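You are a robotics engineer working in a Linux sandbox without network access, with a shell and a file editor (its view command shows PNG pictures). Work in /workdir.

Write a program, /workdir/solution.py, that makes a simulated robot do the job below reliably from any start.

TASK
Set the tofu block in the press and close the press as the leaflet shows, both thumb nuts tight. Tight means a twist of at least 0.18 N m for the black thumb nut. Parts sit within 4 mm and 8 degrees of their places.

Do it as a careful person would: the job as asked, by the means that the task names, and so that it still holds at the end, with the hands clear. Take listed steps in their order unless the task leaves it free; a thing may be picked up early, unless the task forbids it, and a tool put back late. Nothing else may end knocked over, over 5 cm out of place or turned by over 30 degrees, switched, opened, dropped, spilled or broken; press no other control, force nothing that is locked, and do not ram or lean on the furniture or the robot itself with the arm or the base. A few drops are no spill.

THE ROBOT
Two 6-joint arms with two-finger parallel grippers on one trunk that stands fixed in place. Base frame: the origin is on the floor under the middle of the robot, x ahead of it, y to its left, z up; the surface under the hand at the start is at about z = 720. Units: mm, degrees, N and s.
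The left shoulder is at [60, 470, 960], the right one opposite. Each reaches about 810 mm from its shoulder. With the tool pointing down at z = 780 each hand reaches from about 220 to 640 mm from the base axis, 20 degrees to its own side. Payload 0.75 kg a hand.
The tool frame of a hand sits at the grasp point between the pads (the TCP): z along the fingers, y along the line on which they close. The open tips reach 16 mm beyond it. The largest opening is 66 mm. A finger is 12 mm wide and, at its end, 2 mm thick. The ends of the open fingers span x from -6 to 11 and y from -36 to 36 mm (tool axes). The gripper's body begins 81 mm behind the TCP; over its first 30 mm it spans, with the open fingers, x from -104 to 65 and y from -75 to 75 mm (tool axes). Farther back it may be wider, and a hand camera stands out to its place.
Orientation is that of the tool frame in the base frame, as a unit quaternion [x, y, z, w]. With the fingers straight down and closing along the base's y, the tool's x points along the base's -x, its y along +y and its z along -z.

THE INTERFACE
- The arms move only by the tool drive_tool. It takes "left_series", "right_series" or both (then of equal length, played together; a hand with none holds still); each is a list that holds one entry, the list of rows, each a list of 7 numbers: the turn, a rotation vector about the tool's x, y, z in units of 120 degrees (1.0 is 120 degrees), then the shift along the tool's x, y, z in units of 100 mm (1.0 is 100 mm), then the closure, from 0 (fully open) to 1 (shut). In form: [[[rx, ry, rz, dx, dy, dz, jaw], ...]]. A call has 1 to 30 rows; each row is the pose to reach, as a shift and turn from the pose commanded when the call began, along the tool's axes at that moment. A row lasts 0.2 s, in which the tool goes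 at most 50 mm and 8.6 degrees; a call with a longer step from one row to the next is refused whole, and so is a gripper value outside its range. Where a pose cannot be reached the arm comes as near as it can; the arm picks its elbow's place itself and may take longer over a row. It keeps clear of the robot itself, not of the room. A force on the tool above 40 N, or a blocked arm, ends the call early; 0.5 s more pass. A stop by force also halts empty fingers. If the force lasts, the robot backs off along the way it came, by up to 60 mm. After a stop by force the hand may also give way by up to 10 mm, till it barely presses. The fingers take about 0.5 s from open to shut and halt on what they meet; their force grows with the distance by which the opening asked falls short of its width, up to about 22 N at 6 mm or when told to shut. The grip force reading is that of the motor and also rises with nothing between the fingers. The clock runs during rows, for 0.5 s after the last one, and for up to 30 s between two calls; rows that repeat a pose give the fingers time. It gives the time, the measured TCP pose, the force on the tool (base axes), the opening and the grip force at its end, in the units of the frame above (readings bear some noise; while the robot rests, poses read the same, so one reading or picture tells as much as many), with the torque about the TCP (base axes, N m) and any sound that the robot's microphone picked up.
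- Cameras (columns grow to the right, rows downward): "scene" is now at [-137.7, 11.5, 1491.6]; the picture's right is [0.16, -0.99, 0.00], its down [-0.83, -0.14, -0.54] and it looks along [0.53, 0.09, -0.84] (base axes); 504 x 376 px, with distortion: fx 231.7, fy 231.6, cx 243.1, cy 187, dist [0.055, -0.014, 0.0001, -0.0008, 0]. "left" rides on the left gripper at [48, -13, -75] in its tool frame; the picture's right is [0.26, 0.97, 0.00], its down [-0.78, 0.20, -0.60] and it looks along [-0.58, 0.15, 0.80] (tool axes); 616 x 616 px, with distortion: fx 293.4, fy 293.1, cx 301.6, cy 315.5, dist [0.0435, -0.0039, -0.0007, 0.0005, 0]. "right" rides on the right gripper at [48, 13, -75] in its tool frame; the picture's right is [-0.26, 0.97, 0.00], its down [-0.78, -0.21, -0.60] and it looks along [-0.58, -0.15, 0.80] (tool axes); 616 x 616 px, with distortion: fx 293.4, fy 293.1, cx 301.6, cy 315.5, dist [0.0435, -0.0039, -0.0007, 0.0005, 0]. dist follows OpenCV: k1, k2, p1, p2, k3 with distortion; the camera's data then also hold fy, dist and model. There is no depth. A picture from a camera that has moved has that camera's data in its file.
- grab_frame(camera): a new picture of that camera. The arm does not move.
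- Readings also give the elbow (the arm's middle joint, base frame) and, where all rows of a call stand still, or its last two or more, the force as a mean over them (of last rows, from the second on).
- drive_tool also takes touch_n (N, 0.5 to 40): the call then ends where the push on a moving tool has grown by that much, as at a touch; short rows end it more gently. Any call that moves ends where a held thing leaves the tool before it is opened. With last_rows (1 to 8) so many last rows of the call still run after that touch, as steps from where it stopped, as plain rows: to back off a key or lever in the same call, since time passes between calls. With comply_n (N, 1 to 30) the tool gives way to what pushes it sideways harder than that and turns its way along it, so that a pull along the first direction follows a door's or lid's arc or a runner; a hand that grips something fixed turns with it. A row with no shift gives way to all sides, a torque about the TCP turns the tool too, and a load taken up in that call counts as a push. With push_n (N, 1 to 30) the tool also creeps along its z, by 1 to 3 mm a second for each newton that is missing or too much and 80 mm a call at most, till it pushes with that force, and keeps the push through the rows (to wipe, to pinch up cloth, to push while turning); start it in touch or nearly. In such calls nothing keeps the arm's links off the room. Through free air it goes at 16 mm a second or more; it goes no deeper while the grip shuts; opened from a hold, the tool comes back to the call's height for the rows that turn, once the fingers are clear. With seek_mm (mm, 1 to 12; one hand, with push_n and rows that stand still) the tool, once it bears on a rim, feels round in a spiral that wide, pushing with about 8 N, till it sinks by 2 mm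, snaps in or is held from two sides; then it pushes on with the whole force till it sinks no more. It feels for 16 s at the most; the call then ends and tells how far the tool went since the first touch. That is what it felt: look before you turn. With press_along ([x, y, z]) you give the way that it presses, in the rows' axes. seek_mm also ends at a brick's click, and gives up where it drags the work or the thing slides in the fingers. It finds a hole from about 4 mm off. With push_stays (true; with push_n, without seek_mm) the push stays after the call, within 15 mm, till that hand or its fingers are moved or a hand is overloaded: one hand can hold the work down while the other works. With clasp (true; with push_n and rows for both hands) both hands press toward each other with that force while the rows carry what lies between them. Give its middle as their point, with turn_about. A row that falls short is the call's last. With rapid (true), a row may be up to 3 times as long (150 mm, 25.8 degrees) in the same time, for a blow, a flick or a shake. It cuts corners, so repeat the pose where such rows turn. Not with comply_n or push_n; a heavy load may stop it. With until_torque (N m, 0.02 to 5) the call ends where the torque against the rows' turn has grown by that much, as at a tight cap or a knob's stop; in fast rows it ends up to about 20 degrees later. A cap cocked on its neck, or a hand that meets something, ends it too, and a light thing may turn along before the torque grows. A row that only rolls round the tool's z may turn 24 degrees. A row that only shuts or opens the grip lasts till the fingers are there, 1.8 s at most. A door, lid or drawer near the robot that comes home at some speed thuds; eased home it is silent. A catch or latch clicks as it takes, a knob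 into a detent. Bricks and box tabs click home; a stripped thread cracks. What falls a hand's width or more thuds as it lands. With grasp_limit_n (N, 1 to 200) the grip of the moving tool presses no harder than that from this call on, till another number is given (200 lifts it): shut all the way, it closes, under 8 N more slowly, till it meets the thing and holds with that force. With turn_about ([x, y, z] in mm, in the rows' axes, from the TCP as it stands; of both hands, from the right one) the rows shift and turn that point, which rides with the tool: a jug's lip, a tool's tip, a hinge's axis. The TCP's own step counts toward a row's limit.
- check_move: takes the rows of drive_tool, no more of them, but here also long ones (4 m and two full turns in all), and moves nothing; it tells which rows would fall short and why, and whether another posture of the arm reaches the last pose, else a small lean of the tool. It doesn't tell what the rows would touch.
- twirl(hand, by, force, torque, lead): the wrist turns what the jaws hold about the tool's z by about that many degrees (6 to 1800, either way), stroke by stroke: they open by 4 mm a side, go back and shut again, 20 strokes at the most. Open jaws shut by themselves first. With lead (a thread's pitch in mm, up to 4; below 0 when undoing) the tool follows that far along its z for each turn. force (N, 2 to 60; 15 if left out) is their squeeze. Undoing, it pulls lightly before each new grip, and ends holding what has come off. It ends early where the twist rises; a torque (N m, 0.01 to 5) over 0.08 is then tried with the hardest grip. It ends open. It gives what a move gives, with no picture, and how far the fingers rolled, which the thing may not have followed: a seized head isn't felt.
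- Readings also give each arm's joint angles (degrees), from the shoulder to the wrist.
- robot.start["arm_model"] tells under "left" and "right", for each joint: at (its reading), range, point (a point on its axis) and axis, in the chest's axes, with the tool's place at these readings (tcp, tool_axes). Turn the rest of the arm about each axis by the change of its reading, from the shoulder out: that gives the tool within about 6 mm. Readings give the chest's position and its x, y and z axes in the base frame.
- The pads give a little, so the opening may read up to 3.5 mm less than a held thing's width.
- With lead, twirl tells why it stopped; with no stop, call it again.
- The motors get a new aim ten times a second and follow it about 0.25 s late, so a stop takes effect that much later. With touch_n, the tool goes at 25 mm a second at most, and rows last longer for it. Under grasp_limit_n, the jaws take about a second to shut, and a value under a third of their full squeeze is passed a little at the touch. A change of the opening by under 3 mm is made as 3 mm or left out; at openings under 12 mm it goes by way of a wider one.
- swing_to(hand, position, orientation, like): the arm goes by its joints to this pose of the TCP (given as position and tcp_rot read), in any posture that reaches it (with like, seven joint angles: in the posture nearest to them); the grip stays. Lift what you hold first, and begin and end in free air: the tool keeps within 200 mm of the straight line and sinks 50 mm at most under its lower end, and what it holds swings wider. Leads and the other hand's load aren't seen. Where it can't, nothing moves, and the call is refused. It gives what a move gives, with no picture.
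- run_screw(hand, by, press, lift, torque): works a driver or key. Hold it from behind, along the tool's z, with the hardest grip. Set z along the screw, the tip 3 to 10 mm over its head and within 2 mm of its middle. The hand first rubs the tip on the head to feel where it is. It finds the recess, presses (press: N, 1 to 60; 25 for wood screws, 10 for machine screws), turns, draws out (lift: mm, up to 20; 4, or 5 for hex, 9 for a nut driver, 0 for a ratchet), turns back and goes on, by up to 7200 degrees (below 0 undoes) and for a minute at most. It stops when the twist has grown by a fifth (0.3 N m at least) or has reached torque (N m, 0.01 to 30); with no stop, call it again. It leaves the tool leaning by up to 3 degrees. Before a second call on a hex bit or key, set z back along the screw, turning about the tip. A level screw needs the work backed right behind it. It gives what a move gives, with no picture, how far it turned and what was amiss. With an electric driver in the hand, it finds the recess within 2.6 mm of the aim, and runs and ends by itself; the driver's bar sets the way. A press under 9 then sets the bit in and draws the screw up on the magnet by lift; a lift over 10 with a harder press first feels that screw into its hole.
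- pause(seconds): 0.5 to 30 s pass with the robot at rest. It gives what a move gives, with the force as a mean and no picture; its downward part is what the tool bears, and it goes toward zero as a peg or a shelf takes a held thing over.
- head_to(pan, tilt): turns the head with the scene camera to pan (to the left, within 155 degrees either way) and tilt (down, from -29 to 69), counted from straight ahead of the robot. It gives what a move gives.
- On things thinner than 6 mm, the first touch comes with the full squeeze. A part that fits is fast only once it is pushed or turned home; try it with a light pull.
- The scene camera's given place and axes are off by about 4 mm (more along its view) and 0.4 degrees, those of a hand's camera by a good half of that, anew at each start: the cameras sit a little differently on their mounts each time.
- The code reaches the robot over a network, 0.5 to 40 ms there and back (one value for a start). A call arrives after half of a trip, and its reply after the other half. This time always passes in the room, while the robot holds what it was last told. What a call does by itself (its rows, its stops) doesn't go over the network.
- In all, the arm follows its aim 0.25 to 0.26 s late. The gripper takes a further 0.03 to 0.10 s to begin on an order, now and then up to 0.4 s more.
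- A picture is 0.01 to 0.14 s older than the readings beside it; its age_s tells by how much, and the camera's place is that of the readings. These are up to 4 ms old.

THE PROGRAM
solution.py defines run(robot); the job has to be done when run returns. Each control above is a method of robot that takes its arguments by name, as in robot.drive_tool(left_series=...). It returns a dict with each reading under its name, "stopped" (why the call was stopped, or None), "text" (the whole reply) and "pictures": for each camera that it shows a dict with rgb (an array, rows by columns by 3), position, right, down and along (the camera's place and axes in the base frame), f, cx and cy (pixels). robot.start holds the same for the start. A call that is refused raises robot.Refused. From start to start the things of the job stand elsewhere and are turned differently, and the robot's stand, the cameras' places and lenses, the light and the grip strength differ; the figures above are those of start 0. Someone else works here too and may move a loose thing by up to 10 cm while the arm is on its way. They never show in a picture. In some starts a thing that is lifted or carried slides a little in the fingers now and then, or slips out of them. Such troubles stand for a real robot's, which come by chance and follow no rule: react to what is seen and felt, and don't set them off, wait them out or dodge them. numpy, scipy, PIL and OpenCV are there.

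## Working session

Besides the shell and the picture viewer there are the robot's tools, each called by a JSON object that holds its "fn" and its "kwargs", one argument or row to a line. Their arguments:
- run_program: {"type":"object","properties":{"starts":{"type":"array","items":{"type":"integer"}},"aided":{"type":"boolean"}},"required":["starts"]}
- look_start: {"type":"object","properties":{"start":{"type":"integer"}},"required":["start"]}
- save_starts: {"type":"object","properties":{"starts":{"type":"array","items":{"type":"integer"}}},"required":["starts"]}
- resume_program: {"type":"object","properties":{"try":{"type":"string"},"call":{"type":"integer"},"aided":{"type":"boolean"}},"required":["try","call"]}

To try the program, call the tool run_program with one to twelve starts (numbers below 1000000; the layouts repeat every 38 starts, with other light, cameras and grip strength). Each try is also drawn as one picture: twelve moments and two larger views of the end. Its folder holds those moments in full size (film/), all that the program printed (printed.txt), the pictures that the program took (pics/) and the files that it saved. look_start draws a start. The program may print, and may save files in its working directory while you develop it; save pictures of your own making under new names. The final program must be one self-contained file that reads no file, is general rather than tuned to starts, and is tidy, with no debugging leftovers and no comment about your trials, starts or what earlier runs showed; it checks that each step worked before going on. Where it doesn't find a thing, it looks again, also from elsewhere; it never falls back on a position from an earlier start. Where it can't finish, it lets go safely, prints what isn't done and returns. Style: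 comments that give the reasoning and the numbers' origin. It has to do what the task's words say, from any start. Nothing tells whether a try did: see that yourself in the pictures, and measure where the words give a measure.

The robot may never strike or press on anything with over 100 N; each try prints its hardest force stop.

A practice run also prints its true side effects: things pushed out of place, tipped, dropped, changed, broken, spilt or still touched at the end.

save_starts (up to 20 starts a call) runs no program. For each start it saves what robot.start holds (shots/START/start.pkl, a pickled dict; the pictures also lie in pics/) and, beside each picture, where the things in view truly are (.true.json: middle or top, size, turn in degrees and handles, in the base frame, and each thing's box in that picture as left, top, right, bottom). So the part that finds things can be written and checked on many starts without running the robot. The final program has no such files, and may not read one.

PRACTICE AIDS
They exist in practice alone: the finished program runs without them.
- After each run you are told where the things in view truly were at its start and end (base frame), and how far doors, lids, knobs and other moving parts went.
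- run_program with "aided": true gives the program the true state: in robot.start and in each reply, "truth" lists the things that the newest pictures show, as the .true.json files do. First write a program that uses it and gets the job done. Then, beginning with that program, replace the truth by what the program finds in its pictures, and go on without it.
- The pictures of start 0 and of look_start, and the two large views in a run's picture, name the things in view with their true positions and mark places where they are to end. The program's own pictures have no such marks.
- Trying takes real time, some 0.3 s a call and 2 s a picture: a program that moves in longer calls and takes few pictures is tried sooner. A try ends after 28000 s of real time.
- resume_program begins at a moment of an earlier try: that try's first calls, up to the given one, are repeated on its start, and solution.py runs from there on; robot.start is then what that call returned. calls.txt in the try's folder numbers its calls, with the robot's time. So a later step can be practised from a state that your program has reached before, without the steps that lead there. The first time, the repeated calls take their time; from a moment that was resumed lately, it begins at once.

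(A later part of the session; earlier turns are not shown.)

```bash
cd /workdir && cat src/g_move.py
```

```text
# ---------------------------------------------------------------- moving hands and things

SAFE = 900.0                                                # height of the TCP at which a load clears the posts


def raised(T, height):
    return pose((0, 0, height)) @ T


def plumb(T, U):
    """Does one pose lie over the other, give or take what the arm and a new look make up for?"""
    return np.linalg.norm((T - U)[:2, 3]) < 15 and np.linalg.norm(rotvec(inv(T) @ U)) < 12


def parked(side):
    """Beside the board, out of the head camera's and the other hand's way."""
    return downward((300, 430 if side == 'left' else -430, 1000), 0)


class Hands(Planner):
    """Moves that go by what the cameras have shown."""

    def load(self, arm):
        return next((thing for thing in self.known() if thing.parent is arm), None)

    def jostle(self):
        """A touch may have shifted the press, and its parts within their play."""
        for thing in self.known():
            if thing is self.base:
                self.loosen(thing, [0.5, 0.5, 0, 0, 0, 0.2])
            elif thing.parent is self.base:
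                self.loosen(thing, [0.4, 0.4, 0.3, 0.3, 0.3, 0.3])

    def look(self, arm):
        data = self.robot.grab_frame(camera=arm.side)['pictures'][arm.side]
        squashed = self.tofu.parent is arm and self.tofu.width == 56
        self.tofu.shape = tofu_shape(min(56, arm.opening + 1) if squashed else 56)
        self.review(self.observe(arm, data), arm)

    def joints(self, arm, T, roll=0.0):
        """The readings at which the tool truly is at T."""
        true = backward(arm.side, within_reach(arm.side, T, 599), roll)
        return true - self.joint_error(arm, true - self.joint_error(arm, true))

    def go(self, arm, *poses, step=35.0):
        """Straight from pose to pose."""
        path = [arm.q]
        for T in poses:
            path += arm.line(path[-1], self.joints(arm, T), step)
        arm.follow(path[1:])

    def clear(self, arm, start, goal):
        """Does a hand with its load pass all things on the way between two poses? It strays by up to
        7 mm, and a long load may dip by 8 more with a small slide."""
        load, hand = self.load(arm), hand_shape(round(arm.opening))
        path = [self.reached(arm, q) for q in arm.line(self.joints(arm, start), self.joints(arm, goal), 15)]
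        others = self.obstacles(load) + [(self.board.shape, self.where(self.board))]
        return all(self.off_deck(arm, T, hand) > 3 for T in path) and all(
            min(gap(load.shape, T @ load.T, *other) - 8 * (load.period > 60), gap(hand, T, *other)) > 14 for T in path for other in others)

    def travel(self, arm, T, height=SAFE):
        """Up, over all things and down to T; the other hand makes way first."""
        other = self.arms[arm is self.left]
        if np.linalg.norm(self.tool(other)[:3, 3] - parked(other.side)[:3, 3]) > 60:
            self.park(other)
        over = [raised(U, max(0, height - U[2, 3])) for U in (self.tool(arm), T)]
        self.go(arm, *([] if plumb(*over) else over), T, step=25 if self.load(arm) else 40)

    def convey(self, arm, thing, support, spot, height):
        """Carry the load to a height over a spot, which is a pose in the support's frame. It goes in
        legs, each no higher than it must be, so that it would not fall far. A long load may swing down
        in the fingers and then catch on a post, so it is looked at before each leg."""
        for _ in range(12):
            if thing.period > 60:
                self.watch(arm, thing)
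            else:
                self.look(arm)
            now, goal = self.tool(arm), raised(self.where(support) @ spot, height) @ inv(thing.T)
            if plumb(now, goal):
                return self.go(arm, goal, step=20)
            path, legs = arm.line(arm.q, self.joints(arm, goal), 10), 1 + int(np.linalg.norm((goal - now)[:2, 3]) / 110)
            end, lowest = self.reached(arm, path[(len(path) - 1) // legs]), goal[2, 3] if legs == 1 else min(now[2, 3], goal[2, 3])
            for z in lowest + np.arange(0, 200, 12):
                start, end = raised(now, max(0, z - now[2, 3])), raised(end, z - end[2, 3])
                if z > SAFE or self.clear(arm, start, end):
                    break
            if z > now[2, 3] + 25:
                self.go(arm, start, step=25)
                continue
            self.go(arm, start, end, step=25)
            if legs == 1 and z == lowest:
                return
        raise Setback('the %s finds no way to its place' % thing.kind)

    def park(self, arm):
        now = self.tool(arm)
        self.go(arm, raised(now, max(0, SAFE + 30 - now[2, 3])), parked(arm.side), step=42)

    def sink(self, arm, goal, way=(0, 0, -1), step=3.5):
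        """Come in slowly along a line through the goal: such a move ends within about 0.5 mm of the
        line, which no small correction would. Returns the fingertips' miss: beside the line, and short."""
        def miss():
            off = apply(goal, TIP) - apply(self.tool(arm), TIP)
            return np.linalg.norm(np.cross(off, way)), off @ way

        self.go(arm, pose(-np.array(way) * max(miss()[1] - 2, 7)) @ goal, goal, step=step)
        if miss()[1] > 2 and arm.push < 3.5:                # short, though nothing holds it up
            self.go(arm, pose(np.array(way) * miss()[1] / 2) @ goal, step=step)
        print('   sink', np.round(miss(), 2), arm.push)
        return miss()

    def holds(self, arm, thing):
        """Do the fingers stand and press as they should on that thing? The pads give by up to 3.5 mm."""
        least = max(thing.width - (13 if thing is self.tofu else 4), 1)
        return not arm.lost and least < arm.opening < least + 10 and arm.squeeze > 2.5

    def pick(self, thing, route):
        """Take a thing as a route has it. Tofu slides below 4 N and keeps a dent from 7 N on; under a
        limit of 7.7 the fingers shut slowly and come to press with about 5.5 N, once it has had time
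        to give. The base is pinched aslant, so a hard grip would tip it."""
        _, arm, G, width, opening, _ = route
        planned, points = self.where(thing) @ G, apply(inv(G), thing.shape.cloud)
        depth = TIP[2] - points[np.all(np.abs(points[:, :2]) < [15, opening / 2 + 15], axis=1), 2].min()
        for move, height in ((self.travel, depth + 70), (partial(self.go, step=12), depth + 10)):
            move(arm, self.where(thing) @ G @ pose((0, 0, -height)))
            self.look(arm)
            thing.sure, change = thing.seen, thing.seen and to_six(inv(planned) @ self.where(thing) @ G)
            if not thing.seen or np.linalg.norm(change[:3]) > 12 or np.linalg.norm(change[3:]) > 8:
                raise Setback('the %s is not as it was' % thing.kind)
            if abs(arm.opening - opening) > 3:
                arm.grip(opening)
        goal = self.where(thing) @ G
        for _ in range(2):
            beside, short = self.sink(arm, goal, goal[:3, 2], 5)
            if beside < 2 and short < 3.5:
                break
        if short > 4.5:
            raise Setback('the fingers do not get round the %s' % thing.kind)
        thing.came_from = thing.bound_for = self.where(thing)
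        arm.lost, thing.width = False, width
        self.put(thing, thing.came_from, [0.1] * 6, arm)
        self.slide(thing, SEIZED)
        arm.grip(0, *{'tofu': (7.7, 8), 'base': (6,)}.get(thing.kind, ()))
        print('   gripped', arm.opening, arm.squeeze)
        if not self.holds(arm, thing):
            raise Setback('the fingers have missed the %s' % thing.kind)

    def above(self, thing, goal):
        """How far the highest corner of a thing's underside is over its goal."""
        corners = level(rectangle(*thing.shape.high[:2] * (1 if thing.period > 60 else 0.5)), 0)
        return apply(inv(goal) @ self.where(thing), corners)[:, 2].max()

    def watch(self, arm, thing, support=None):
        """Look at the load, and at the base if it is to be set on that."""
        for _ in range(2):
            self.look(arm)
            if thing.seen and (support is not self.base or support.seen):
                return
        missed = support if thing.seen else thing
        missed.sure = False
        raise Setback('the %s is not where it was' % missed.kind)

    def hover(self, arm, thing, support, spot, height):
        """Bring the load to a height plumb over a spot."""
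        for _ in range(2):
            self.go(arm, raised(self.where(support) @ spot, height) @ inv(thing.T), step=8)
            self.watch(arm, thing, support)
            if np.linalg.norm(self.offset(thing, support, spot)[:2]) < 3:
                break

    def offset(self, thing, support, spot):
        return (inv(self.where(support) @ spot) @ self.where(thing))[:3, 3]

    def lower(self, arm, thing, support, spot, height):
        self.sink(arm, raised(self.where(support) @ spot, height) @ inv(thing.T))
        self.jostle()
        self.watch(arm, thing, support)
        return self.above(thing, self.where(support) @ spot)

    def bring(self, arm, thing, support, spot, height):
        """Lift the load and carry it to a height over a spot."""
        thing.bound_for = self.where(support) @ spot
        self.go(arm, raised(self.tool(arm), 30), step=8)
        self.convey(arm, thing, support, spot, height)
        self.watch(arm, thing, support)

    def place(self, arm, thing, support, spot, entry=0):
        """Set the load on a spot; entry is the height over it at which it has to find its way in.
        The arm is soft, so it presses with a few newtons only where the load catches on an edge.
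        Pictures tell least about the place along the press, so further tries are spread that way."""
        self.bring(arm, thing, support, spot, entry + 30)
        way = 0
        for shift in (0, 0.7, -1.5, 1.5, -3, 3):
            aim = pose((way * shift, 0, 0)) @ spot
            self.hover(arm, thing, support, aim, entry + 9)
            if entry > 10 and self.lower(arm, thing, support, aim, entry - 9) > entry - 2.5:
                continue
            if self.lower(arm, thing, support, aim, -1.5) < (3.5 if 0 < entry < 10 else 5):
                thing.tumbled = False
                return self.release(arm, thing, thing.bound_for[2, 3])
            way = way or -np.sign(self.offset(thing, support, pose(spot[:3, 3]))[0])
        raise Setback('the %s does not go home' % thing.kind)

    def drag(self, arm, thing, support, spot):
        """Slide the load to a spot without lifting it. Its friction bends the arm by a centimetre or
        so, which the aim has to make up for."""
        goal, beyond = self.where(support) @ spot, np.array([0, 0, -1.0])
        for _ in range(4):
            self.go(arm, pose(beyond) @ goal @ inv(thing.T), step=6)
            miss = (goal - self.where(thing))[:3, 3] * [1, 1, 0]
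            if np.linalg.norm(miss) < 3.5:
                break
            beyond += miss * min(1, 8 / np.linalg.norm(miss))
        arm.follow([arm.q])
        self.release(arm, thing, BOARD_TOP)
        if np.linalg.norm((self.where(thing) - thing.came_from)[:2, 3]) < 3:
            raise Setback('the %s does not slide' % thing.kind)

    def tip(self, arm, thing, support, spot):
        """Set the load down as it is turned at the spot, and let it topple the rest of the way."""
        thing.bound_for, thing.tumbled = self.where(support) @ spot, True
        if self.over_base(thing):                           # over the rim, then out from under the bar
            self.go(arm, raised(self.tool(arm), 12), raised(self.tool(arm), 12) @ pose((0, 0, -50)), step=6)
        self.go(arm, raised(self.tool(arm), 30), step=8)
        self.convey(arm, thing, support, spot, 30)
        self.look(arm)
        self.sink(arm, thing.bound_for @ inv(thing.T))
        self.release(arm, thing, BOARD_TOP)

    def over_base(self, thing):
        return thing is not self.base and self.within(self.base, self.where(thing)[:3, 3]) > 0

    def release(self, arm, thing, height):
        """Let go of the load, which comes to lie about that high, then back off and look at it."""
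        T = self.where(thing)
        if not self.over_base(thing):
            self.put(thing, *min(self.resting(thing, T[:3, 3], yaw_of(T)), key=lambda rest: abs(rest[0][2, 3] - height)))
        else:
            self.put(thing, flat(*T[:2, 3], height, yaw_of(T)), [1.2, 1.2, 0.6, 0.5, 0.5, 1.2], self.base)
        thing.sure = False
        arm.grip(max(opening_for(thing.width), min(arm.opening + 10, 66)))
        self.go(arm, self.tool(arm) @ pose((0, 0, -60)), step=15)
        arm.grip(66)
        self.look(arm)

    def put_back(self, arm, thing):
        """Get rid of a load after a setback: where it came from, unless it is no longer held."""
        thing.tumbled = thing is not self.base
        if not self.holds(arm, thing):
            below = [T[2, 3] for T in (thing.came_from, thing.bound_for) if np.linalg.norm((T - self.where(thing))[:2, 3]) < 8]
            return self.release(arm, thing, min(below, default=BOARD_TOP + FLOOR * self.over_base(thing)))
        if thing is not self.base and np.linalg.norm(self.where(thing)[:3, 3] - thing.came_from[:3, 3]) > 3:
            if thing.sure:
                self.convey(arm, thing, None, thing.came_from, 40)
            else:                                           # it may hang lower than it did
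                self.travel(arm, raised(thing.came_from, 40) @ inv(thing.T), SAFE + 50 if thing.period > 60 else SAFE)
            self.sink(arm, thing.came_from @ inv(thing.T), step=5)
        self.release(arm, thing, thing.came_from[2, 3])

    def peer(self, point, yaw=0):
        """Look at a point on the board from near by, with the nearer hand turned that far from its arm."""
        arm = min(self.arms, key=lambda arm: np.linalg.norm(point[:2] - SHOULDER[arm.side][:2]))
        outward = unit(point[:2] - SHOULDER[arm.side][:2])
        yaw += np.degrees(np.arctan2(outward[1], outward[0]))
        for lean in range(0, 46, 5):
            T = downward((*point[:2], BOARD_TOP), yaw, lean * outward) @ pose((0, 0, -185))
            T = raised(T, max(0, SAFE - T[2, 3]))
            if stretch(arm.side, T) < REACH:
                break
        self.travel(arm, T)
        self.look(arm)
```

```bash
cd /workdir && cat src/h_job.py
```

```text
# ---------------------------------------------------------------- the job

# Places (x, y, z) and headings from which the left hand surveys its half; the right one mirrors them.
SURVEY = ((400, 330, 1000, -90), (400, 130, 1000, -90), (380, 80, 960, -20), (470, 230, 970, 0), (330, 300, 980, 0))

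PITCH = 1.25                                                # of the posts' thread (M8)
LEVEL = 97.7                                                # height of both nuts' undersides as they begin to press a level bar
BEARS = 0.13                                                # N m; a nut that runs free reads up to 0.1
ROLL = 158                                                  # how far the wrist is rolled either way; its stop is at 174
STEPS, REPEATS = 90, 5                                      # the job takes about 25 steps; how often one setback may recur


def tight(nut):
    """Tight is 0.18 N m. A reading holds up to 0.06 of the wrist's own friction, and 0.02 of noise."""
    last = np.array(nut.twists[-8:])
    return bool(nut.post and nut.T[2, 3] < LEVEL + 3 and (np.any(last >= 0.33) or np.sum(last >= 0.26) >= 4))


class Job(Hands):
    """Does what is due, one step at a time. Each step starts from what the cameras last showed,
    so after a setback the same loop finds the way on."""

    surveyed = False

    def survey(self):
        for arm in self.arms:
            arm.swing(backward(arm.side, parked(arm.side)))
        self.robot.head_to(pan=0, tilt=55)
        self.overview(self.robot.grab_frame(camera='scene')['pictures']['scene'])
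        for arm, side in zip(self.arms, (1, -1)):
            calibrated = False
            for x, y, z, yaw in SURVEY:
                self.travel(arm, downward((x, side * y, z), side * yaw))
                calibrated = calibrated or self.calibrate(arm, self.robot.grab_frame(camera=arm.side)['pictures'][arm.side])
                if calibrated:
                    self.look(arm)
            if not calibrated:
                raise Setback('the %s camera does not show its fingers' % arm.side)
        self.surveyed = True

    def search(self, thing):
        """Look where it was, then with the head, then all over the table, till a hand camera has it."""
        def places():
            for yaw in (0, 70, -70):
                if thing.T is None:
                    for arm in self.arms:
                        self.park(arm)
                    self.overview(self.robot.grab_frame(camera='scene')['pictures']['scene'])
                if thing.T is not None:
                    yield self.where(thing)[:3, 3], yaw
            middle = 450 if self.board.T is None else self.where(self.board)[0, 3]
            for n, y in enumerate((-390, -240, -80, 80, 240, 390)):
                for x in (-90, 90)[::(-1) ** n]:
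                    yield np.array([middle + x, y]), 0

        thing.tumbled = thing.kind in LIES
        for place, yaw in places():
            self.peer(place, yaw)
            if thing.sure:
                return
        raise Setback('the %s is nowhere to be seen' % thing.kind)

    def carry(self, thing, route, support, finish):
        """Take a thing up and finish with it at the route's end. A failure counts against that route."""
        before, spot = self.failures, inv(self.where(support)) @ route.end
        self.failures += tuple((route.arm.side, T @ route.grip) for T in (self.where(thing), route.end))
        self.pick(thing, route)
        finish(route.arm, thing, support, spot)
        self.failures = before

    def set_aside(self, things, goal=None, reserved=()):
        """Take one of some things to a free place. If they are hemmed in, a neighbour goes first."""
        def room(thing):
            return gap(thing.shape, self.where(thing), things[0].shape, self.where(things[0]))

        others = [thing for thing in self.loose() if thing not in things and thing is not self.bar and room(thing) < 30]
        movers = things + sorted(others, key=room)
        for thing in movers:
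            route = self.stopover(thing, goal if thing in things else None, reserved)
            if route:
                print('== aside', thing.kind, route.arm.side, round(route.cost), route.end[:3, 3].round())
                support = self.base if route.end[2, 3] > BOARD_TOP + 50 else self.board
                return self.carry(thing, route, support, self.place)
        for thing in movers:
            T = self.where(thing)
            route = (tilt_of(T) > 20 or not self.route(thing, T, T)) and self.righting(thing)
            if route:
                print('== right', thing.kind, route.arm.side, round(route.cost), round(tilt_of(T)), round(tilt_of(route.end)), route.width, route.opening)
                return self.carry(thing, route, self.board, self.tip)
        things[0].sure = False                              # it may not lie as it seemed to
        raise Setback('no hand gets at the %s' % things[0].kind)

    def pull_up_base(self, route, blocking, swept):
        """Slide the base to where both arms can work on it, once that way is clear."""
        if blocking:
            return self.set_aside(blocking, reserved=swept)
        print('== base', route.arm.side, round(route.cost), route.end[:3, 3].round())
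        self.carry(self.base, route, self.board, self.drag)

    def seated(self, thing, post):
        """Is a part in its place? A nut is as soon as it is on the tip of its post. The plate may
        seem too high, as the gap round it looks like its edge; on the basket's rim it would be tilted."""
        off = inv(self.seat(thing, post)) @ self.where(thing)
        height, tilt = {'nut': (9.5, 6), 'plate': (4.5, 3)}.get(thing.kind, (3, 6))
        return (np.linalg.norm(off[:2, 3]) < 3.3 and abs(off[2, 3]) < height and tilt_of(off) < tilt
                and (thing.period < 180 or abs(wrap(yaw_of(off), 180)) < 6))

    def install(self, parts):
        """Put the next of some like parts into the press, or find that it is there."""
        posts = [0] if len(parts) == 1 else [k for k in (1, -1) if all(part.post != k for part in parts)]
        parts = [part for part in parts if part.post is None]
        for part in parts:
            for post in posts:
                if self.seated(part, post):
                    print('== seated', part.kind, to_six(inv(self.seat(part, post)) @ self.where(part)).round(1))
                    T = self.where(part)
                    height = (T if part.kind == 'nut' else self.seat(part, post))[2, 3]
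                    part.post, part.tumbled = post, False
                    return self.put(part, flat(*T[:2, 3], height, yaw_of(T)), [0.4] * 6, self.base)
        pairs = list(zip(sorted(parts, key=lambda part: self.where(part)[1, 3]),
                         sorted(posts, key=lambda post: self.seat(parts[0], post)[1, 3])))
        for part, post in pairs:
            route = self.route(part, self.where(part), self.seat(part, post), part.kind == 'nut')
            if route:
                print('== install', part.kind, route.arm.side, round(route.cost), to_six(route.grip).round())
                seat, entry = SEATS[part.kind]
                return self.carry(part, route, self.base, self.start_nut if part.kind == 'nut' else partial(self.place, entry=entry - seat))
        self.set_aside([part], self.seat(part, post))

    # -- the nuts

    def start_nut(self, arm, nut, base, spot):
        """The tip of the post goes 2.5 mm into a nut before the thread begins; half a turn then holds it.
        A nut that rests on the tip's edge is hardly higher, but lies beside the axis."""
        self.bring(arm, nut, base, spot, 40)
        for _ in range(7):
            self.hover(arm, nut, base, spot, 18)
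            if self.lower(arm, nut, base, spot, 5) < 8.6 and np.linalg.norm(self.offset(nut, base, spot)[:2]) < 1:
                on_axis = flat(*spot[:2, 3], 104.5, yaw_of(inv(self.where(base)) @ self.where(nut)))
                self.put(nut, self.where(base) @ on_axis, [0.15, 0.15, 0.5, 0.3, 0.3, 2], base)
                nut.post, nut.tumbled, nut.twists = int(np.sign(spot[0, 3])), False, []
                self.turn_nut(arm, nut, ROLL - arm.q[5])
                self.let_go(arm, nut)
                return self.go(arm, raised(self.tool(arm), 60), step=15)
        raise Setback('the nut does not go on its post')

    def turn_nut(self, arm, nut, degrees, **options):
        """Roll the wrist clockwise. That drags the base a little, and under load may turn it about the nut."""
        start = arm.q[5]
        try:
            arm.roll(degrees, **options)
        finally:
            degrees = max(arm.q[5] - start, 0)
            nut.T = nut.T @ flat(0, 0, -PITCH * degrees / 360, -degrees)
            self.loosen(nut, np.array([0, 0, 0.8, 0.2, 0.2, 15]) * np.sqrt(degrees / 300))
            self.loosen(self.base, np.array([3.5, 3.5, 0, 0, 0, 3]) * np.sqrt(degrees / 300))
        along = np.array([0, -np.radians(nut.post * POST_X), 0, 0, 0, 1]) * min(0.6 * degrees, 7) * (arm.twist > BEARS)
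        self.P[self.base.slot, self.base.slot] += np.outer(along, along)

    def tighten(self, arm, nut):
        """A stroke in short steps, with the twist read at rest after each. It ends early where the
        pads begin to ride over the lobes, and after 36 degrees under load, since the base may be turning along."""
        degrees, loaded, opening = 4, 0, arm.opening
        while arm.q[5] + degrees < ROLL and loaded < 36 and abs(arm.opening - opening) < 0.9 and not tight(nut):
            self.turn_nut(arm, nut, degrees, step=6, rest=3)
            print('   twist', round(degrees), round(arm.twist, 2), round(arm.aim[5] - arm.q[5], 2), arm.push, arm.opening)
            nut.twists.append(arm.twist)
            loaded += degrees * (arm.twist > 0.17)
            degrees = 6 if arm.twist > BEARS else 12

    def let_go(self, arm, nut):
        """Stop pressing, open, and roll back till the camera faces the press."""
        arm.follow([arm.q])
        arm.grip(opening_for(WIDTH['nut']))
        arm.roll(-arm.q[5])
        self.check_nut(arm, nut)

    def check_nut(self, arm, nut):
        self.jostle()
        for _ in range(2):
            self.look(arm)
            if nut.seen and self.base.seen:
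                print('   nut', to_six(nut.T).round(1), to_six(self.where(self.base))[[0, 1, 5]].round(1))
                return
        nut.sure = self.base.sure = False
        raise Setback('the nut is not where it was')

    def screw(self, nut, height, home):
        """Run a nut down to a height in fast strokes of the wrist, and if asked on till it is tight."""
        def over(roll):
            T = downward(apply(self.where(nut), (0, 0, 6 + TIP[2])), 0)
            return T @ flat(0, 0, 0, roll - self.joints(arm, T)[5])

        arm = min(self.arms, key=lambda arm: np.linalg.norm(self.where(nut)[:2, 3] - SHOULDER[arm.side][:2]))
        print('== screw', nut.post, round(height, 1), home, arm.side)
        self.travel(arm, raised(over(0), 45))
        arm.grip(opening_for(WIDTH['nut']))
        self.check_nut(arm, nut)
        for _ in range(12):
            free, bears = (nut.T[2, 3] - height) / PITCH * 360, max(nut.twists[-3:], default=0) > BEARS
            if tight(nut) or (free < 90 and not home):
                return self.go(arm, raised(self.tool(arm), 60), step=15)
            # Roll back to where the pads meet two dales, and get onto the nut's axis.
            first = -60 if bears else 30 - ROLL
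            first += wrap(yaw_of(inv(self.tool(arm)) @ self.where(nut)) + arm.q[5] - first, 60)
            arm.roll(first - arm.q[5])
            for _ in range(3):
                off = apply(inv(self.tool(arm)) @ self.where(nut), (0, 0, 6)) - TIP * [0, 0, 1]
                if np.linalg.norm(off[:2]) < 1.1 and abs(off[2]) < 3:
                    break
                self.sink(arm, over(first))
            arm.grip(0)
            print('   off', off.round(1), arm.opening)
            if abs(arm.opening - 30.5) > 2.2:
                raise Setback('the fingers have missed the nut')
            self.go(arm, raised(self.tool(arm), -4), step=4)        # pressing keeps the base from turning along
            try:
                if free > 24 and not bears:
                    self.turn_nut(arm, nut, min(ROLL - arm.q[5], free), until_torque=0.25)
                if home or bears:
                    self.tighten(arm, nut)
            except Setback:                                 # it may bear sooner than it should: feel for that next
                nut.twists.append(1.1 * BEARS)
            self.let_go(arm, nut)
        raise Setback('a nut does not get tight')

    # -- the order of things

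    def undone(self):
        parts = [self.basket, self.tofu, self.plate, self.bar, *self.collars, *self.nuts]
        return ['the %s is not in its place' % part.kind for part in parts if part.post is None or not part.sure] \
            + ['a nut is not tight' for nut in self.nuts if not tight(nut)]

    def step(self):
        """Do the next thing. Returns False when none is left."""
        if not self.surveyed:
            return self.survey()
        for thing in self.things:
            if not thing.sure:
                print('== search', thing.kind)
                return self.search(thing)
        groups = [group for group in ([self.basket], [self.tofu], [self.plate], [self.bar], self.collars, self.nuts)
                  if any(part.post is None for part in group)]
        reach = REACH + (20 if not groups else -2 if self.basket.post is None else 2)      # the fuller, the less it is moved
        plan = not self.workable(self.where(self.base), reach) and self.work_place()
        if plan:
            return self.pull_up_base(*plan)
        if groups:
            return self.install(groups[0])
        # One nut alone only tips the bar, which bears once the two heights add up to those of a level
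        # one. So the first is run down to its height, the second tightened, and then the first.
        low, high = sorted(self.nuts, key=lambda nut: nut.T[2, 3])
        if low.T[2, 3] > LEVEL + 0.5 and not tight(low) and not tight(high):
            return self.screw(low, LEVEL, home=False)
        for nut, other in ((high, low), (low, high)):
            if not tight(nut):
                return self.screw(nut, np.inf if tight(other) else 2 * LEVEL + 0.9 - other.T[2, 3], home=True)
        return False

    def free_hands(self):
        for arm in self.arms:
            if self.load(arm):
                self.put_back(arm, self.load(arm))
            if arm.opening < 62:
                arm.grip(min(arm.opening + 22, 66))
            if self.tool(arm)[2, 3] < SAFE:
                self.go(arm, self.tool(arm) @ pose((0, 0, -60)), step=15)
            arm.settle()
            arm.grip(66)
        self.jostle()


def run(robot):
    job, setbacks, troubled = Job(robot), Counter(), False
    for _ in range(STEPS):
        try:
            if troubled:
                job.free_hands()
            troubled = False
            if max(setbacks.values(), default=0) >= REPEATS or job.step() is False:
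                break
        except (Setback, robot.Refused, ValueError) as setback:      # the last: a view too poor to reckon with
            print('== SETBACK', setback)
            setbacks[str(setback), len(job.undone())] += 2 if 'nowhere' in str(setback) else 1      # a whole search is thorough
            troubled = True
    for arm in job.arms:
        with suppress(Setback, robot.Refused):
            job.park(arm)
    print('; '.join(job.undone()) or 'The press is closed and both nuts are tight.')
```

```bash
cd /workdir && cat src/f_plan.py
```

```text
# ---------------------------------------------------------------- how to hold things, and where

REACH = 592                                                 # of the wrist; it leaves the elbow 25 degrees of bend

# The robot keeps its hands off its own body, which ends at this x below this z. Beside the fingers,
# the ends of their rail, the camera and the motor get there first. All as check_move tells it.
DECK_X, DECK_Z = 180, 842
OUTERMOST = np.r_[grid([-18, 6], [-76, 76], [-88, -130]), grid([64], [-13, 13], [-78]), grid([-111], [-12, 12], [-109, -150])]

WIDTH = {'base': 6, 'basket': 3, 'tofu': 56, 'plate': 16, 'bar': 30, 'collar': 24, 'nut': 31}       # between the pads

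# Where a thing that has tumbled can be pinched: a point, the axis along which the fingers close, the width there.
X, Y, Z = np.eye(3)
PINCHES = {'nut': [((0, 0, 13), turn('z', a) @ X, 35 if a % 60 else 31) for a in range(0, 180, 30)],
           'collar': [((0, 0, 5), turn('z', a) @ X, 24) for a in range(0, 180, 15)] + [(p, Z, 10) for p in level(circle(6, n=6), 5)],
           'bar': [((0, 0, 6), Y, 30), ((0, 0, 6), Z, 12)],
           'tofu': [((0, 0, 18), Y, 56), ((0, 0, 18), Z, 36)],
           'plate': [((0, 0, 17), Y, 16), ((0, 0, 3), Y, 58)] + [(p, Z, 6) for p in grid([-38, 0, 38], [-20, 20], [3])],
           'basket': [(p, X, 3) for p in grid([-51.5, 51.5], [-18, 0, 18], [36])] + [(p, Y, 3) for p in grid([-28, 28], [-31.5, 31.5], [36])]
           + [(p, Z, 46) for p in grid([-34, 34], [-26, 26], [23])]}

# Height of each part's underside in the closed press: floor 7, basket's bottom 4, tofu 36,
# plate with rib 28, bar 12, collar 10. Then the height at which it first meets what guides it.
SEATS = {'basket': (7, 15), 'tofu': (11, 53), 'plate': (47, 53), 'bar': (75, POST_TOP), 'collar': (87, POST_TOP), 'nut': (97, POST_TOP)}

Route = namedtuple('Route', 'cost arm grip width opening end')


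def opening_for(width):
    return min(width + 20, 66)


@cache
def grips(kind):
    """Tool poses in a thing's frame, each with its cost, the cheapest first. The fingers may lean
    about the line on which they close, since the pads stay flat, best so that the camera comes to
    look from above. Leaning across that line is a last resort."""
    leans, slants = (0, 6, -6, 12, -12, 18, -18, 24, -24, 30, -30), (0, 6, -6)
    if kind == 'base':                                      # by the middle of a long rim, leaning clear of the posts
        spots = [((x, 56 * k, 9), a, k * (1 if a else -1) * slant, abs(x) / 3 + slant)
                 for x in (0, 12, -12) for k in (1, -1) for a in (0, 180) for slant in (12, 18, 24, 30)]
        leans, slants = (0, 6, -6), (0,)
    elif kind == 'basket':                                  # by a long wall, with most of it before the camera
        spots = [((32 * k, 31.5 * j, 27), 90 - 90 * k, 0, 0) for k in (1, -1) for j in (1, -1)]
    elif kind == 'bar':
        spots = [((x, 0, z), a, 0, abs(x) / 2.5 + 2 * z + 4) for x in (0, 12, -12, 24, -24) for z in (-2, 4) for a in (0, 180)]
    elif kind in ('tofu', 'plate'):                         # the tofu's fingers come to stand in the basket's slots
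        spots = [((0, 0, 15 if kind == 'tofu' else 10), a, 0, 0) for a in (0, 180)]
    else:                                                   # a nut where it is narrowest to the touch
        spots = [((0, 0, 6 if kind == 'nut' else 3.5), a, 0, 0) for a in range(0, 360, 60 if kind == 'nut' else 15)]
        slants = (0,)
    tip = TIP * [0, 1, 1] if kind == 'nut' else TIP         # a nut has to lie on the wrist's axis
    found = [(cost + abs(lean) + 0.35 * lean + 5 * abs(more),
              pose(point, turn('z', azimuth) @ turn('x', slant + more) @ turn('y', -lean) @ DOWN) @ pose(-tip))
             for point, azimuth, slant, cost in spots for lean in leans for more in slants]
    return sorted(found, key=lambda pair: pair[0])


def pinches(kind, T):
    """Tool poses in the frame of a thing that lies at T, each with a cost and the width: from above,
    leaning as far as a hand can over a top."""
    for point, axis, width in PINCHES[kind]:
        for y in (axis, -axis) * bool(abs(T[2, :3] @ axis) < 0.75):
            x = unit(np.cross(T[2, :3], y))
            for lean, depth, aside in grid(span(48, 6), (7, 2), (0, 3, -3)):
                G = pose(point, np.c_[x, y, np.cross(x, y)] @ turn('y', -lean)) @ pose(aside * X + depth * Z - TIP)
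                yield 0.1 * lean + 7 - depth + 4 * abs(aside), G, width


def alike(thing, T):
    """The poses in which a thing looks as it does at T."""
    return [T @ flat(0, 0, 0, yaw) for yaw in range(0, 360, 15 if thing.period < 180 else 180)]


class Planner(World):
    """Chooses the arm, the grip and the places for each move."""

    failures = ()                                           # arm and tool pose at each end of the moves that went wrong

    def seat(self, thing, post=0):
        """Where a part belongs, with the base, and the basket within its play, where they are now."""
        T = self.where(self.base)
        if thing in (self.tofu, self.plate) and self.basket.parent is self.base:
            T = T @ flat(*np.clip(self.basket.T[:2, 3], -1.1, 1.1), 0, np.clip(wrap(yaw_of(self.basket.T), 180), -1.5, 1.5))
        return T @ pose((post * POST_X, 0, SEATS[thing.kind][0]))

    def obstacles(self, but):
        return [(thing.shape, self.where(thing) if thing.post is None else self.seat(thing, thing.post))
                for thing in self.known() if thing is not but and thing is not self.board]

    def off_deck(self, arm, T, hand):
        """Room between the robot's body and a hand at T, or on its way in. The robot goes by its readings."""
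        if T[0, 3] > 380:
            return np.inf
        q, outline = backward(arm.side, T), np.r_[OUTERMOST, hand.cloud[hand.cloud[:, 2] > -61]]
        x, _, z = apply(forward(arm.side, q - self.joint_error(arm, q)), np.r_[outline, outline - [0, 0, 80]]).T
        return np.min(x + 3 * np.maximum(z - DECK_Z, 0)) - DECK_X

    def strain(self, arm, T, opening, obstacles, brush=0):
        """Cost of having the open hand at T: for a stretched arm, a wrist near its stops, little
        room, and for having failed there before. The hand may brush things by that many mm."""
        long, q = stretch(arm.side, T), backward(arm.side, T)
        if not 230 < long < REACH + 4 or abs(q[5]) > 158 or not 18 < q[4] < 120 or abs(q[3]) > 75:
            return np.inf
        hand, board = hand_shape(opening), self.where(self.board)
        points = apply(inv(board) @ T, hand.cloud)
        under = np.where(np.all(np.abs(points[:, :2]) < [342, 167], axis=1), BOARD_TOP - TABLE, 0)
        if np.any(points[:, 2] < under + np.where(hand.cloud[:, 2] < -35, 5, 0.4)):
            return np.inf
        room = min(gap(hand, T, *other) for other in obstacles + [(RESTS, board)]) + brush
        room = min(room, np.min(205 + 0.25 * points[:, 2] - points[:, 1]))      # the leaflet leans back behind the board
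        room = min(room, self.off_deck(arm, T, hand))
        if room < 1:
            return np.inf
        failed = sum(side == arm.side and np.all(np.abs(to_six(inv(T) @ U)) < [25, 25, 25, 9, 9, 9]) for side, U in self.failures)
        return (3 * max(0, 10 - room) + 15 * max(0, 2.5 - room) + max(0, long - 575) / 3 + 5 * max(0, long - REACH)
                + max(0, abs(q[5]) - 100) / 10 + 5 * failed)

    def route(self, thing, start, goal, upright=False, obstacles=None):
        """The best arm, grip and goal pose to take a thing from start to goal, with the cost; or None."""
        obstacles, best = self.obstacles(thing) if obstacles is None else obstacles, None
        goals, width = [goal] if thing is self.base else alike(thing, goal), WIDTH[thing.kind]

        def strain(arm, T, G):                              # a hand that holds the base must clear what stands on it
            riding = [(part.shape, T @ part.T) for part in self.known() if part.parent is thing]
            return self.strain(arm, T @ G, opening_for(width), obstacles + riding + [(thing.shape, T)] * (thing is self.base))

        for arm in self.arms:
            if max(np.linalg.norm(T[:2, 3] - SHOULDER[arm.side][:2]) for T in (start, goal)) > 780:
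                continue
            for cost, G in grips(thing.kind):
                if best and cost >= best.cost or upright and cost > 0:
                    break
                ends = sorted((end for end in goals if stretch(arm.side, end @ G) < REACH + 4),
                              key=lambda end: abs(backward(arm.side, end @ G)[5]))
                cost += strain(arm, start, G) if ends else np.inf
                for end in ends[:12:1 + len(ends) // 8]:
                    if cost >= (best.cost if best else np.inf):
                        break
                    total = cost + strain(arm, end, G)
                    if total < (best.cost if best else np.inf):
                        best = Route(total, arm, G, width, opening_for(width), end)
        return best

    def spaces(self, margin, taken):
        """Places on the board that keep a margin from its edge, and the room between each and some shapes."""
        places = apply(self.where(self.board), level(grid(span(340 - margin, 12), span(165 - margin, 12)), 9))
        beyond = [np.abs(apply(inv(T), places) - (s.low + s.high) / 2) - (s.high - s.low) / 2 for s, T in taken]
        return places, np.linalg.norm(np.maximum(beyond, 0)[..., :2], axis=2).min(0)

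    def stopover(self, thing, goal, reserved=()):
        """A route to another, free place from which the goal (if any) can be reached in one go.
        The reserved shapes are kept clear, too."""
        board, start = self.where(self.board), self.where(thing)
        if not self.route(thing, start, start):
            return None
        narrow = thing.shape.high[1]
        radius = np.linalg.norm(thing.shape.high[:2]) if thing.period > 60 else narrow
        taken = self.obstacles(thing) + list(reserved) + [(RESTS, board)]
        places, room = self.spaces(min(radius, narrow + 20) + 6, taken)

        def beyond(points, arm):
            return np.maximum(np.linalg.norm(points[..., :2] - SHOULDER[arm.side][:2], axis=-1) - 565, 0)

        far = np.linalg.norm(places - start[:3, 3], axis=1)
        cost = np.min([beyond(places, arm) + beyond(start[:3, 3], arm) for arm in self.arms], axis=0)
        if goal is not None:
            cost += 2 * np.min([beyond(places, arm) + beyond(goal[:3, 3], arm) for arm in self.arms], axis=0)
        cost += 2 * np.maximum(radius + 35 - room, 0) + 0.03 * far + np.where((room > narrow + 8) & (far > 30), 0, np.inf)
        if goal is not None and thing.period < 180 and self.bar.post is not None and thing.parent is None:
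            places = np.r_[places, apply(self.seat(self.bar), [(x, 0, 12) for x in (0, 22, -22)])]
            cost = np.r_[cost, [30, 31, 31]]                # both arms reach the middle of the fitted bar
        best = None
        for tried in range(30):
            k = cost.argmin()
            if cost[k] == np.inf or best and tried > 4:
                break
            cost[np.linalg.norm(places - places[k], axis=1) < 20] = np.inf
            for yaw in (0,) if thing.period < 180 else range(0, 180, 30):
                T = flat(*places[k], yaw_of(start) + yaw)
                if thing.period > 60 and min(gap(thing.shape, T, *other) for other in taken) < 10:
                    continue
                there = self.route(thing, start, T)
                onward = there and (goal is None or self.route(thing, there.end, goal, thing.kind == 'nut', taken[:-1]))
                if onward:
                    there = there._replace(cost=there.cost + (0 if goal is None else onward.cost))
                    best = there if not best or there.cost < best.cost else best
        return best

    def righting(self, thing):
        """A route that takes a tumbled thing to a roomy place and as near to upright as one grip can.
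        The hand leans one way to take it and the other way to set it down: a quarter turn at best."""
        start, obstacles, best = self.where(thing), self.obstacles(thing), None
        taken = obstacles + [(RESTS, self.where(self.board))]
        places, room = self.spaces(50, taken)
        options = []
        for cost, G, width in pinches(thing.kind, start):
            level_pose = turn('x', 180 * (len(LIES[thing.kind]) == 1 and G[2, 2] > 0))      # some have no wrong side up
            way = level_pose @ G[:3, 2]
            options.append((cost, np.degrees(np.arccos(-way[2])), unit(np.cross(Z, way)), level_pose, G, width))
        for arm in self.arms:
            comfort = (2 * np.maximum(110 - room, 0) + np.maximum(np.linalg.norm(places - SHOULDER[arm.side], axis=1) - 520, 0)
                       + np.maximum(340 - places[:, 0], 0) + 0.05 * np.linalg.norm(places - start[:3, 3], axis=1))
            place = places[comfort.argmin()]
            for cost, angle, axis, level_pose, G, width in sorted(options, key=lambda option: option[0] + 2 * max(option[1] - 46, 0)):
                cost += 0.1 * comfort.min()
                if best and cost + 2 * max(angle - 46, 0) >= best.cost:
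                    break
                # In a tight spot the fingers open less, and the arm is soft enough to let them brush past.
                least, opening = min((self.strain(arm, start @ G, opening, obstacles + [(thing.shape, start)], brush) + 10 * brush, opening)
                                     for opening, brush in ((opening_for(width), 0), (min(width + 9, 66), 3)))
                cost += least
                for left, yaw in grid(np.unique(np.maximum(angle - np.array([46, 38, 25]), 0)), range(0, 360, 30)):
                    if cost + 2 * left >= (best.cost if best else np.inf):
                        break
                    end = flat(*place, yaw) @ thing.lying(from_six(np.r_[0, 0, 0, axis * left])[:3, :3] @ level_pose)
                    total = cost + 2 * left + self.strain(arm, end @ G, opening_for(width), obstacles)
                    if total < (best.cost if best else np.inf) and min(gap(thing.shape, end, *other) for other in taken) > 10:
                        best = Route(total, arm, G, width, opening, end)
        return best

    def workable(self, T, reach):
        """With the base at T, can upright hands set the tofu and turn both nuts, and can the bar get there?"""
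        def within(arm, point):
            return stretch(arm.side, downward(apply(T, point), 0)) < reach

        def far(arm, U):
            return np.linalg.norm(U[:2, 3] - SHOULDER[arm.side][:2])

        return (all(any(within(arm, (x, 0, POST_TOP + 25)) for arm in self.arms) for x in (POST_X, -POST_X))
                and (self.tofu.post is not None or any(within(arm, (0, 0, 45)) and far(arm, self.where(self.tofu)) < 690 for arm in self.arms))
                and (self.bar.post is not None or any(max(far(arm, T), far(arm, self.where(self.bar))) < reach + 90 for arm in self.arms)))

    def work_place(self):
        """The nearest workable place for the base, as a route, with the loose things that are in the way of it
        and the shapes that the base and the hand take on that way."""
        board, start = self.where(self.board), self.where(self.base)
        fixed = [(RESTS, board)] + [(self.bar.shape, self.where(self.bar))] * (self.bar.parent is None)
        loose = [thing for thing in self.loose() if thing is not self.bar]
        yaw = yaw_of(start) + wrap(yaw_of(board) - yaw_of(start), 180)
        goals = [flat(*place, yaw) for place in apply(board, level(grid(span(235, 8), span(104, 8)), 9))]
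        goals = sorted((T for T in goals if self.workable(T, REACH - 9)), key=lambda T: np.linalg.norm(T[:3, 3] - start[:3, 3]))
        best = None
        for goal in goals[:60]:
            way = [flat(*(start[:3, 3] + f * (goal[:3, 3] - start[:3, 3])), yaw_of(start) + f * (yaw - yaw_of(start))) for f in (0.33, 0.67, 1)]
            if min(gap(self.base.shape, T, *other) for T in way for other in fixed) < 10:
                continue
            route = self.route(self.base, start, goal, obstacles=fixed[1:])
            if route:
                swept = [(self.base.shape, T) for T in way] + [(hand_shape(route.opening), T @ route.grip) for T in [start] + way]
                blocking = [thing for thing in loose if min(gap(thing.shape, self.where(thing), *s) for s in swept) < 9]
                cost = route.cost / 2 + np.linalg.norm(goal[:3, 3] - start[:3, 3]) + 60 * (len(blocking) + (self.tofu in blocking))
                if not best or cost < best[0]:
                    best = (cost, route, blocking, swept)
        return best and best[1:]
```

```bash
cd /workdir && cat src/a_geo.py src/b_arm.py
```

```text
from collections import Counter, namedtuple
from contextlib import suppress
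from functools import cache, cached_property, partial

import cv2
import numpy as np
from scipy.spatial import ConvexHull, KDTree
from scipy.spatial.transform import Rotation


# ---------------------------------------------------------------- rigid poses (4 x 4, mm)

def turn(axis, degrees):
    """Rotation matrix about 'x', 'y' or 'z'."""
    c, s = np.cos(np.radians(degrees)), np.sin(np.radians(degrees))
    return np.array({'x': ((1, 0, 0), (0, c, -s), (0, s, c)), 'y': ((c, 0, s), (0, 1, 0), (-s, 0, c)),
                     'z': ((c, -s, 0), (s, c, 0), (0, 0, 1))}[axis])


def unit(v):
    v = np.asarray(v, float)
    return v / np.maximum(np.linalg.norm(v, axis=-1, keepdims=True), 1e-12)


def pose(p=(0, 0, 0), R=None):
    T = np.eye(4)
    T[:3, 3] = p
    if R is not None:
        T[:3, :3] = R
    return T


def flat(x, y, z, yaw):
    """Pose of a thing that stands level."""
    return pose((x, y, z), turn('z', yaw))


def inv(T):
    return pose(-T[:3, :3].T @ T[:3, 3], T[:3, :3].T)


def apply(T, points):
    return np.asarray(points, float) @ T[:3, :3].T + T[:3, 3]


def rotvec(R):
    return Rotation.from_matrix(R[:3, :3]).as_rotvec(degrees=True)


def from_six(v):
    """Pose from a shift (mm) and a rotation vector (degrees)."""
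    return pose(v[:3], cv2.Rodrigues(np.radians(v[3:]))[0])


def to_six(T):
    return np.r_[T[:3, 3], rotvec(T)]


def yaw_of(T):
    return np.degrees(np.arctan2(T[1, 0], T[0, 0]))


def tilt_of(T):
    return np.degrees(np.arccos(np.clip(T[2, 2], -1, 1)))


def wrap(degrees, period=360.0):
    return (degrees + period / 2) % period - period / 2


def slopes(f, x, h=0.01):
    """Jacobian of f at x."""
    y = f(x)
    return np.array([f(x + h * e) - y for e in np.eye(len(x))]).T / h


def grid(*axes):
    return np.stack(np.meshgrid(*axes, indexing='ij'), -1).reshape(-1, len(axes))


def span(half, step):
    return np.arange(-int(half / step), int(half / step) + 1) * float(step)


# ---------------------------------------------------------------- the arms

# Link lengths as robot.start["arm_model"] gives them.
SHOULDER = {'left': np.array([60.0, 470, 960]), 'right': np.array([60.0, -470, 960])}
UPPER_ARM, FOREARM, HAND = np.array([59.55, 0, 300]), 300.0, 199.8
DOWN = np.diag([-1.0, 1, -1])


def forward(side, q):
    """Tool pose for the joints waist, shoulder, elbow, forearm roll, wrist pitch, wrist roll."""
    upper = turn('z', q[0]) @ turn('y', q[1])
    fore = upper @ turn('y', q[2])
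    R = fore @ turn('z', q[3]) @ turn('y', q[4]) @ turn('z', q[5])
    return pose(SHOULDER[side] + upper @ UPPER_ARM + fore[:, 2] * FOREARM + R[:, 2] * HAND, R)


def stretch(side, T):
    """Distance from the shoulder to the wrist; the straight arm has 605.8."""
    return np.linalg.norm(T[:3, 3] - T[:3, 2] * HAND - SHOULDER[side])


def backward(side, T, roll=0.0):
    """Joints for a tool pose, elbow up, with the wrist roll nearest to the given one."""
    w = T[:3, 3] - T[:3, 2] * HAND - SHOULDER[side]
    a, b = np.linalg.norm(UPPER_ARM), FOREARM
    crook = np.degrees(np.arctan2(UPPER_ARM[0], UPPER_ARM[2]))
    bend = np.arccos(np.clip((w @ w - a * a - b * b) / (2 * a * b), -1, 0.995))
    waist = np.degrees(np.arctan2(w[1], w[0]))
    shoulder = np.degrees(np.arctan2(np.hypot(w[0], w[1]), w[2])
                          - np.arctan2(b * np.sin(bend), a + b * np.cos(bend))) - crook
    elbow = np.degrees(bend) + crook
    M = (turn('z', waist) @ turn('y', shoulder + elbow)).T @ T[:3, :3]
    return np.array([waist, shoulder, elbow, np.degrees(np.arctan2(M[1, 2], M[0, 2])), tilt_of(M),
                     roll + wrap(np.degrees(np.arctan2(M[2, 1], -M[2, 0])) - roll)])


def within_reach(side, T, reach):
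    """The pose, leaning outward about the TCP as far as it must to keep the wrist that near."""
    for _ in range(60):
        if stretch(side, T) <= reach:
            break
        axis = unit(np.cross(T[:3, 2], T[:3, 3] - SHOULDER[side]))
        T = pose(T[:3, 3], from_six(np.r_[0, 0, 0, axis * (0.1 + (stretch(side, T) - reach) / 4)])[:3, :3] @ T[:3, :3])
    return T


def downward(p, yaw, lean=(0, 0)):
    """Tool pose with the fingers down. At yaw 0 they close along y and the camera looks along x;
    lean is the way (x, y, in degrees) in which the fingers then tip."""
    return pose(p, from_six([0, 0, 0, lean[1], -lean[0], 0])[:3, :3] @ turn('z', yaw) @ DOWN)


def gravity(q):
    """Torque of the arm's weight on each joint, as a share of its greatest."""
    fore = turn('y', q[1] + q[2])
    hand = fore @ turn('z', q[3]) @ turn('y', q[4])
    wrist = np.cross(hand[:, 2], [0, 0, -1])
    elbow = 0.83 * fore[0, 2] + 0.17 * wrist[1]
    return np.array([0, 0.6 * np.sin(np.radians(q[1] + 11)) + 0.4 * elbow, elbow, wrist @ fore[:, 2], wrist @ hand[:, 1], 0])


def trail(q, way):
    """Reading minus command of each joint while it rises (way 1) or falls (-1); at 0, the middle of
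    the band in which friction holds it. Fitted to the joint readings of slow moves in free air."""
    load = gravity(q)[1]
    sag = np.array([0, 0.14 + 1.84 * load, 0.41, 0, 0, 0])
    friction = np.array([0.14, 0.46 + 0.96 * load, 0.44, 0.14, 0.26, 0.22])
    return sag - way * friction


class Setback(Exception):
    """A step has gone wrong in a way that another try may mend."""


class Arm:
    """One arm, as its motors know it.

    Each joint is a soft spring with dry friction. The commands lead by what it trails, joint by
    joint, so that the tool goes straight also where joints reverse. A joint that is to stay is
    commanded to the middle of its band; at the band's edge it would creep on with every call.
    """

    def __init__(self, robot, side):
        self.robot, self.side, self.mirror = robot, side, -1 if side == 'left' else 1
        self.take(robot.start)
        self.aim, self.jaw = self.q.copy(), 0.0
        self.held = np.zeros(6, bool)                       # the joints that are commanded to the middle of their bands
        self.lost = False                                   # a load has left the fingers

    def take(self, reply):
        """Keep a reply. Joint angles and pose are both rounded, so the two are merged."""
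        T = pose(reply[self.side + '_position'], Rotation.from_quat(reply[self.side + '_tcp_rot']).as_matrix())
        read = np.array(reply[self.side + '_joint angles'])[[0, 1, 3, 4, 5, 6]] * [self.mirror, 1, 1, self.mirror, 1, self.mirror]

        def misfit(q):
            return np.r_[to_six(inv(T) @ forward(self.side, q)) / ([0.1] * 3 + [0.06] * 3), (q - read) / 0.05]

        self.q = read - np.linalg.lstsq(slopes(misfit, read), misfit(read), rcond=None)[0]
        self.opening, self.squeeze = reply[self.side + '_opening'], reply[self.side + '_grip_force']
        self.push = reply[self.side + '_force'][2]
        self.twist = -T[:3, 2] @ reply[self.side + '_moment']       # against a clockwise roll

    def swing(self, q):
        """Go there by the joints. Unlike rows, this names the command itself, which is then known."""
        aim = q - trail(q, 0)
        T = forward(self.side, aim)
        like = np.insert(aim * [self.mirror, 1, 1, self.mirror, 1, self.mirror], 2, 0)
        self.take(self.robot.swing_to(hand=self.side, position=T[:3, 3].tolist(), like=like.tolist(),
                                      orientation=Rotation.from_matrix(T[:3, :3]).as_quat().tolist()))
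        self.aim, self.held = aim, np.ones(6, bool)

    def drive(self, rows, **options):
        """Play rows. Returns why they were cut short, or None."""
        reply = self.robot.drive_tool(**{self.side + '_series': [rows]}, **options)
        self.take(reply)
        stop = reply['stopped'] or next(('asked beyond its reach' for key in reply if 'out of reach' in key), None)
        if stop:
            self.settle()
        return stop

    def settle(self):
        """After a stop the robot has dropped its command, so name one that keeps the arm where it is."""
        self.aim, self.held = self.q - trail(self.q, 0), np.zeros(6, bool)
        with suppress(self.robot.Refused):
            self.swing(self.q)

    def send(self, aims, **options):
        """Play joint commands as rows, with further rows between those that lie too far apart."""
        path, last = [], self.aim
        for q in aims:
            step = to_six(inv(forward(self.side, last)) @ forward(self.side, q))
            n = int(max(np.linalg.norm(step[:3]) / 46, np.linalg.norm(step[3:]) / (8 if np.any((q - last)[:5]) else 23))) + 1
            path += [last + (q - last) * (k + 1) / n for k in range(n)]
            last = q
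        for first in range(0, len(path), 20):
            part, origin = path[first:first + 20], inv(forward(self.side, self.aim))
            steps = [to_six(origin @ forward(self.side, q)) for q in part]
            stop = self.drive([[*(s[3:] / 120).tolist(), *(s[:3] / 100).tolist(), self.jaw] for s in steps], **options)
            if stop:
                self.lost |= 'left the tool' in stop
                raise Setback('the %s arm was %s' % (self.side, stop))
            self.aim = part[-1].copy()

    def follow(self, path):
        """Bring the joint readings along a path."""
        at, way, aims = self.q, np.zeros(6), []
        for q in path:
            moves = np.abs(q - at) > [0.04, 0.04, 0.12, 0.03, 0.03, 0.03]
            at, way = np.where(moves, q, at), np.where(moves, np.sign(q - at), way)
            aims.append(np.where(self.held & (way == 0), self.aim, at - trail(at, way)))
        self.held = way == 0
        self.send(aims + aims[-1:])

    def line(self, start, q, step):
        """Path between two sets of joints on which the TCP goes straight."""
        a, b = forward(self.side, start), forward(self.side, q)
        n = int(max(np.linalg.norm(b[:3, 3] - a[:3, 3]) / step, np.abs(q - start).max() / 7)) + 1
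        path = []
        for f in np.arange(1, n) / n:
            between = start + f * (q - start)
            T = pose(a[:3, 3] + f * (b[:3, 3] - a[:3, 3]), forward(self.side, between)[:3, :3])
            path.append(backward(self.side, within_reach(self.side, T, 602), between[5]))
        return path + [q]

    def roll(self, degrees, step=22.0, rest=0, **options):
        """Turn the last joint alone, and rest for some rows. Above 0 is clockwise from behind the hand."""
        turns = np.r_[np.linspace(0, degrees, 2 + int(abs(degrees) / step))[1:], [degrees] * rest]
        self.send([self.aim + [0, 0, 0, 0, 0, a] for a in turns], **options)

    def grip(self, opening, force=200, rows=2):
        """Bring the fingers to that opening (mm), pressing with at most that force."""
        self.jaw = float(np.clip(1 - opening / 66, 0, 1))
        limit = {'grasp_limit_n': force} if opening < self.opening - 1 else {}      # lifted too soon, it would crush the load
        for _ in range(3):                                  # a thing that shifts between closing pads stops the call
            if not self.drive([[0] * 6 + [self.jaw]] * rows, **limit):
                return
        raise Setback('the %s fingers do not get to their opening' % self.side)
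```

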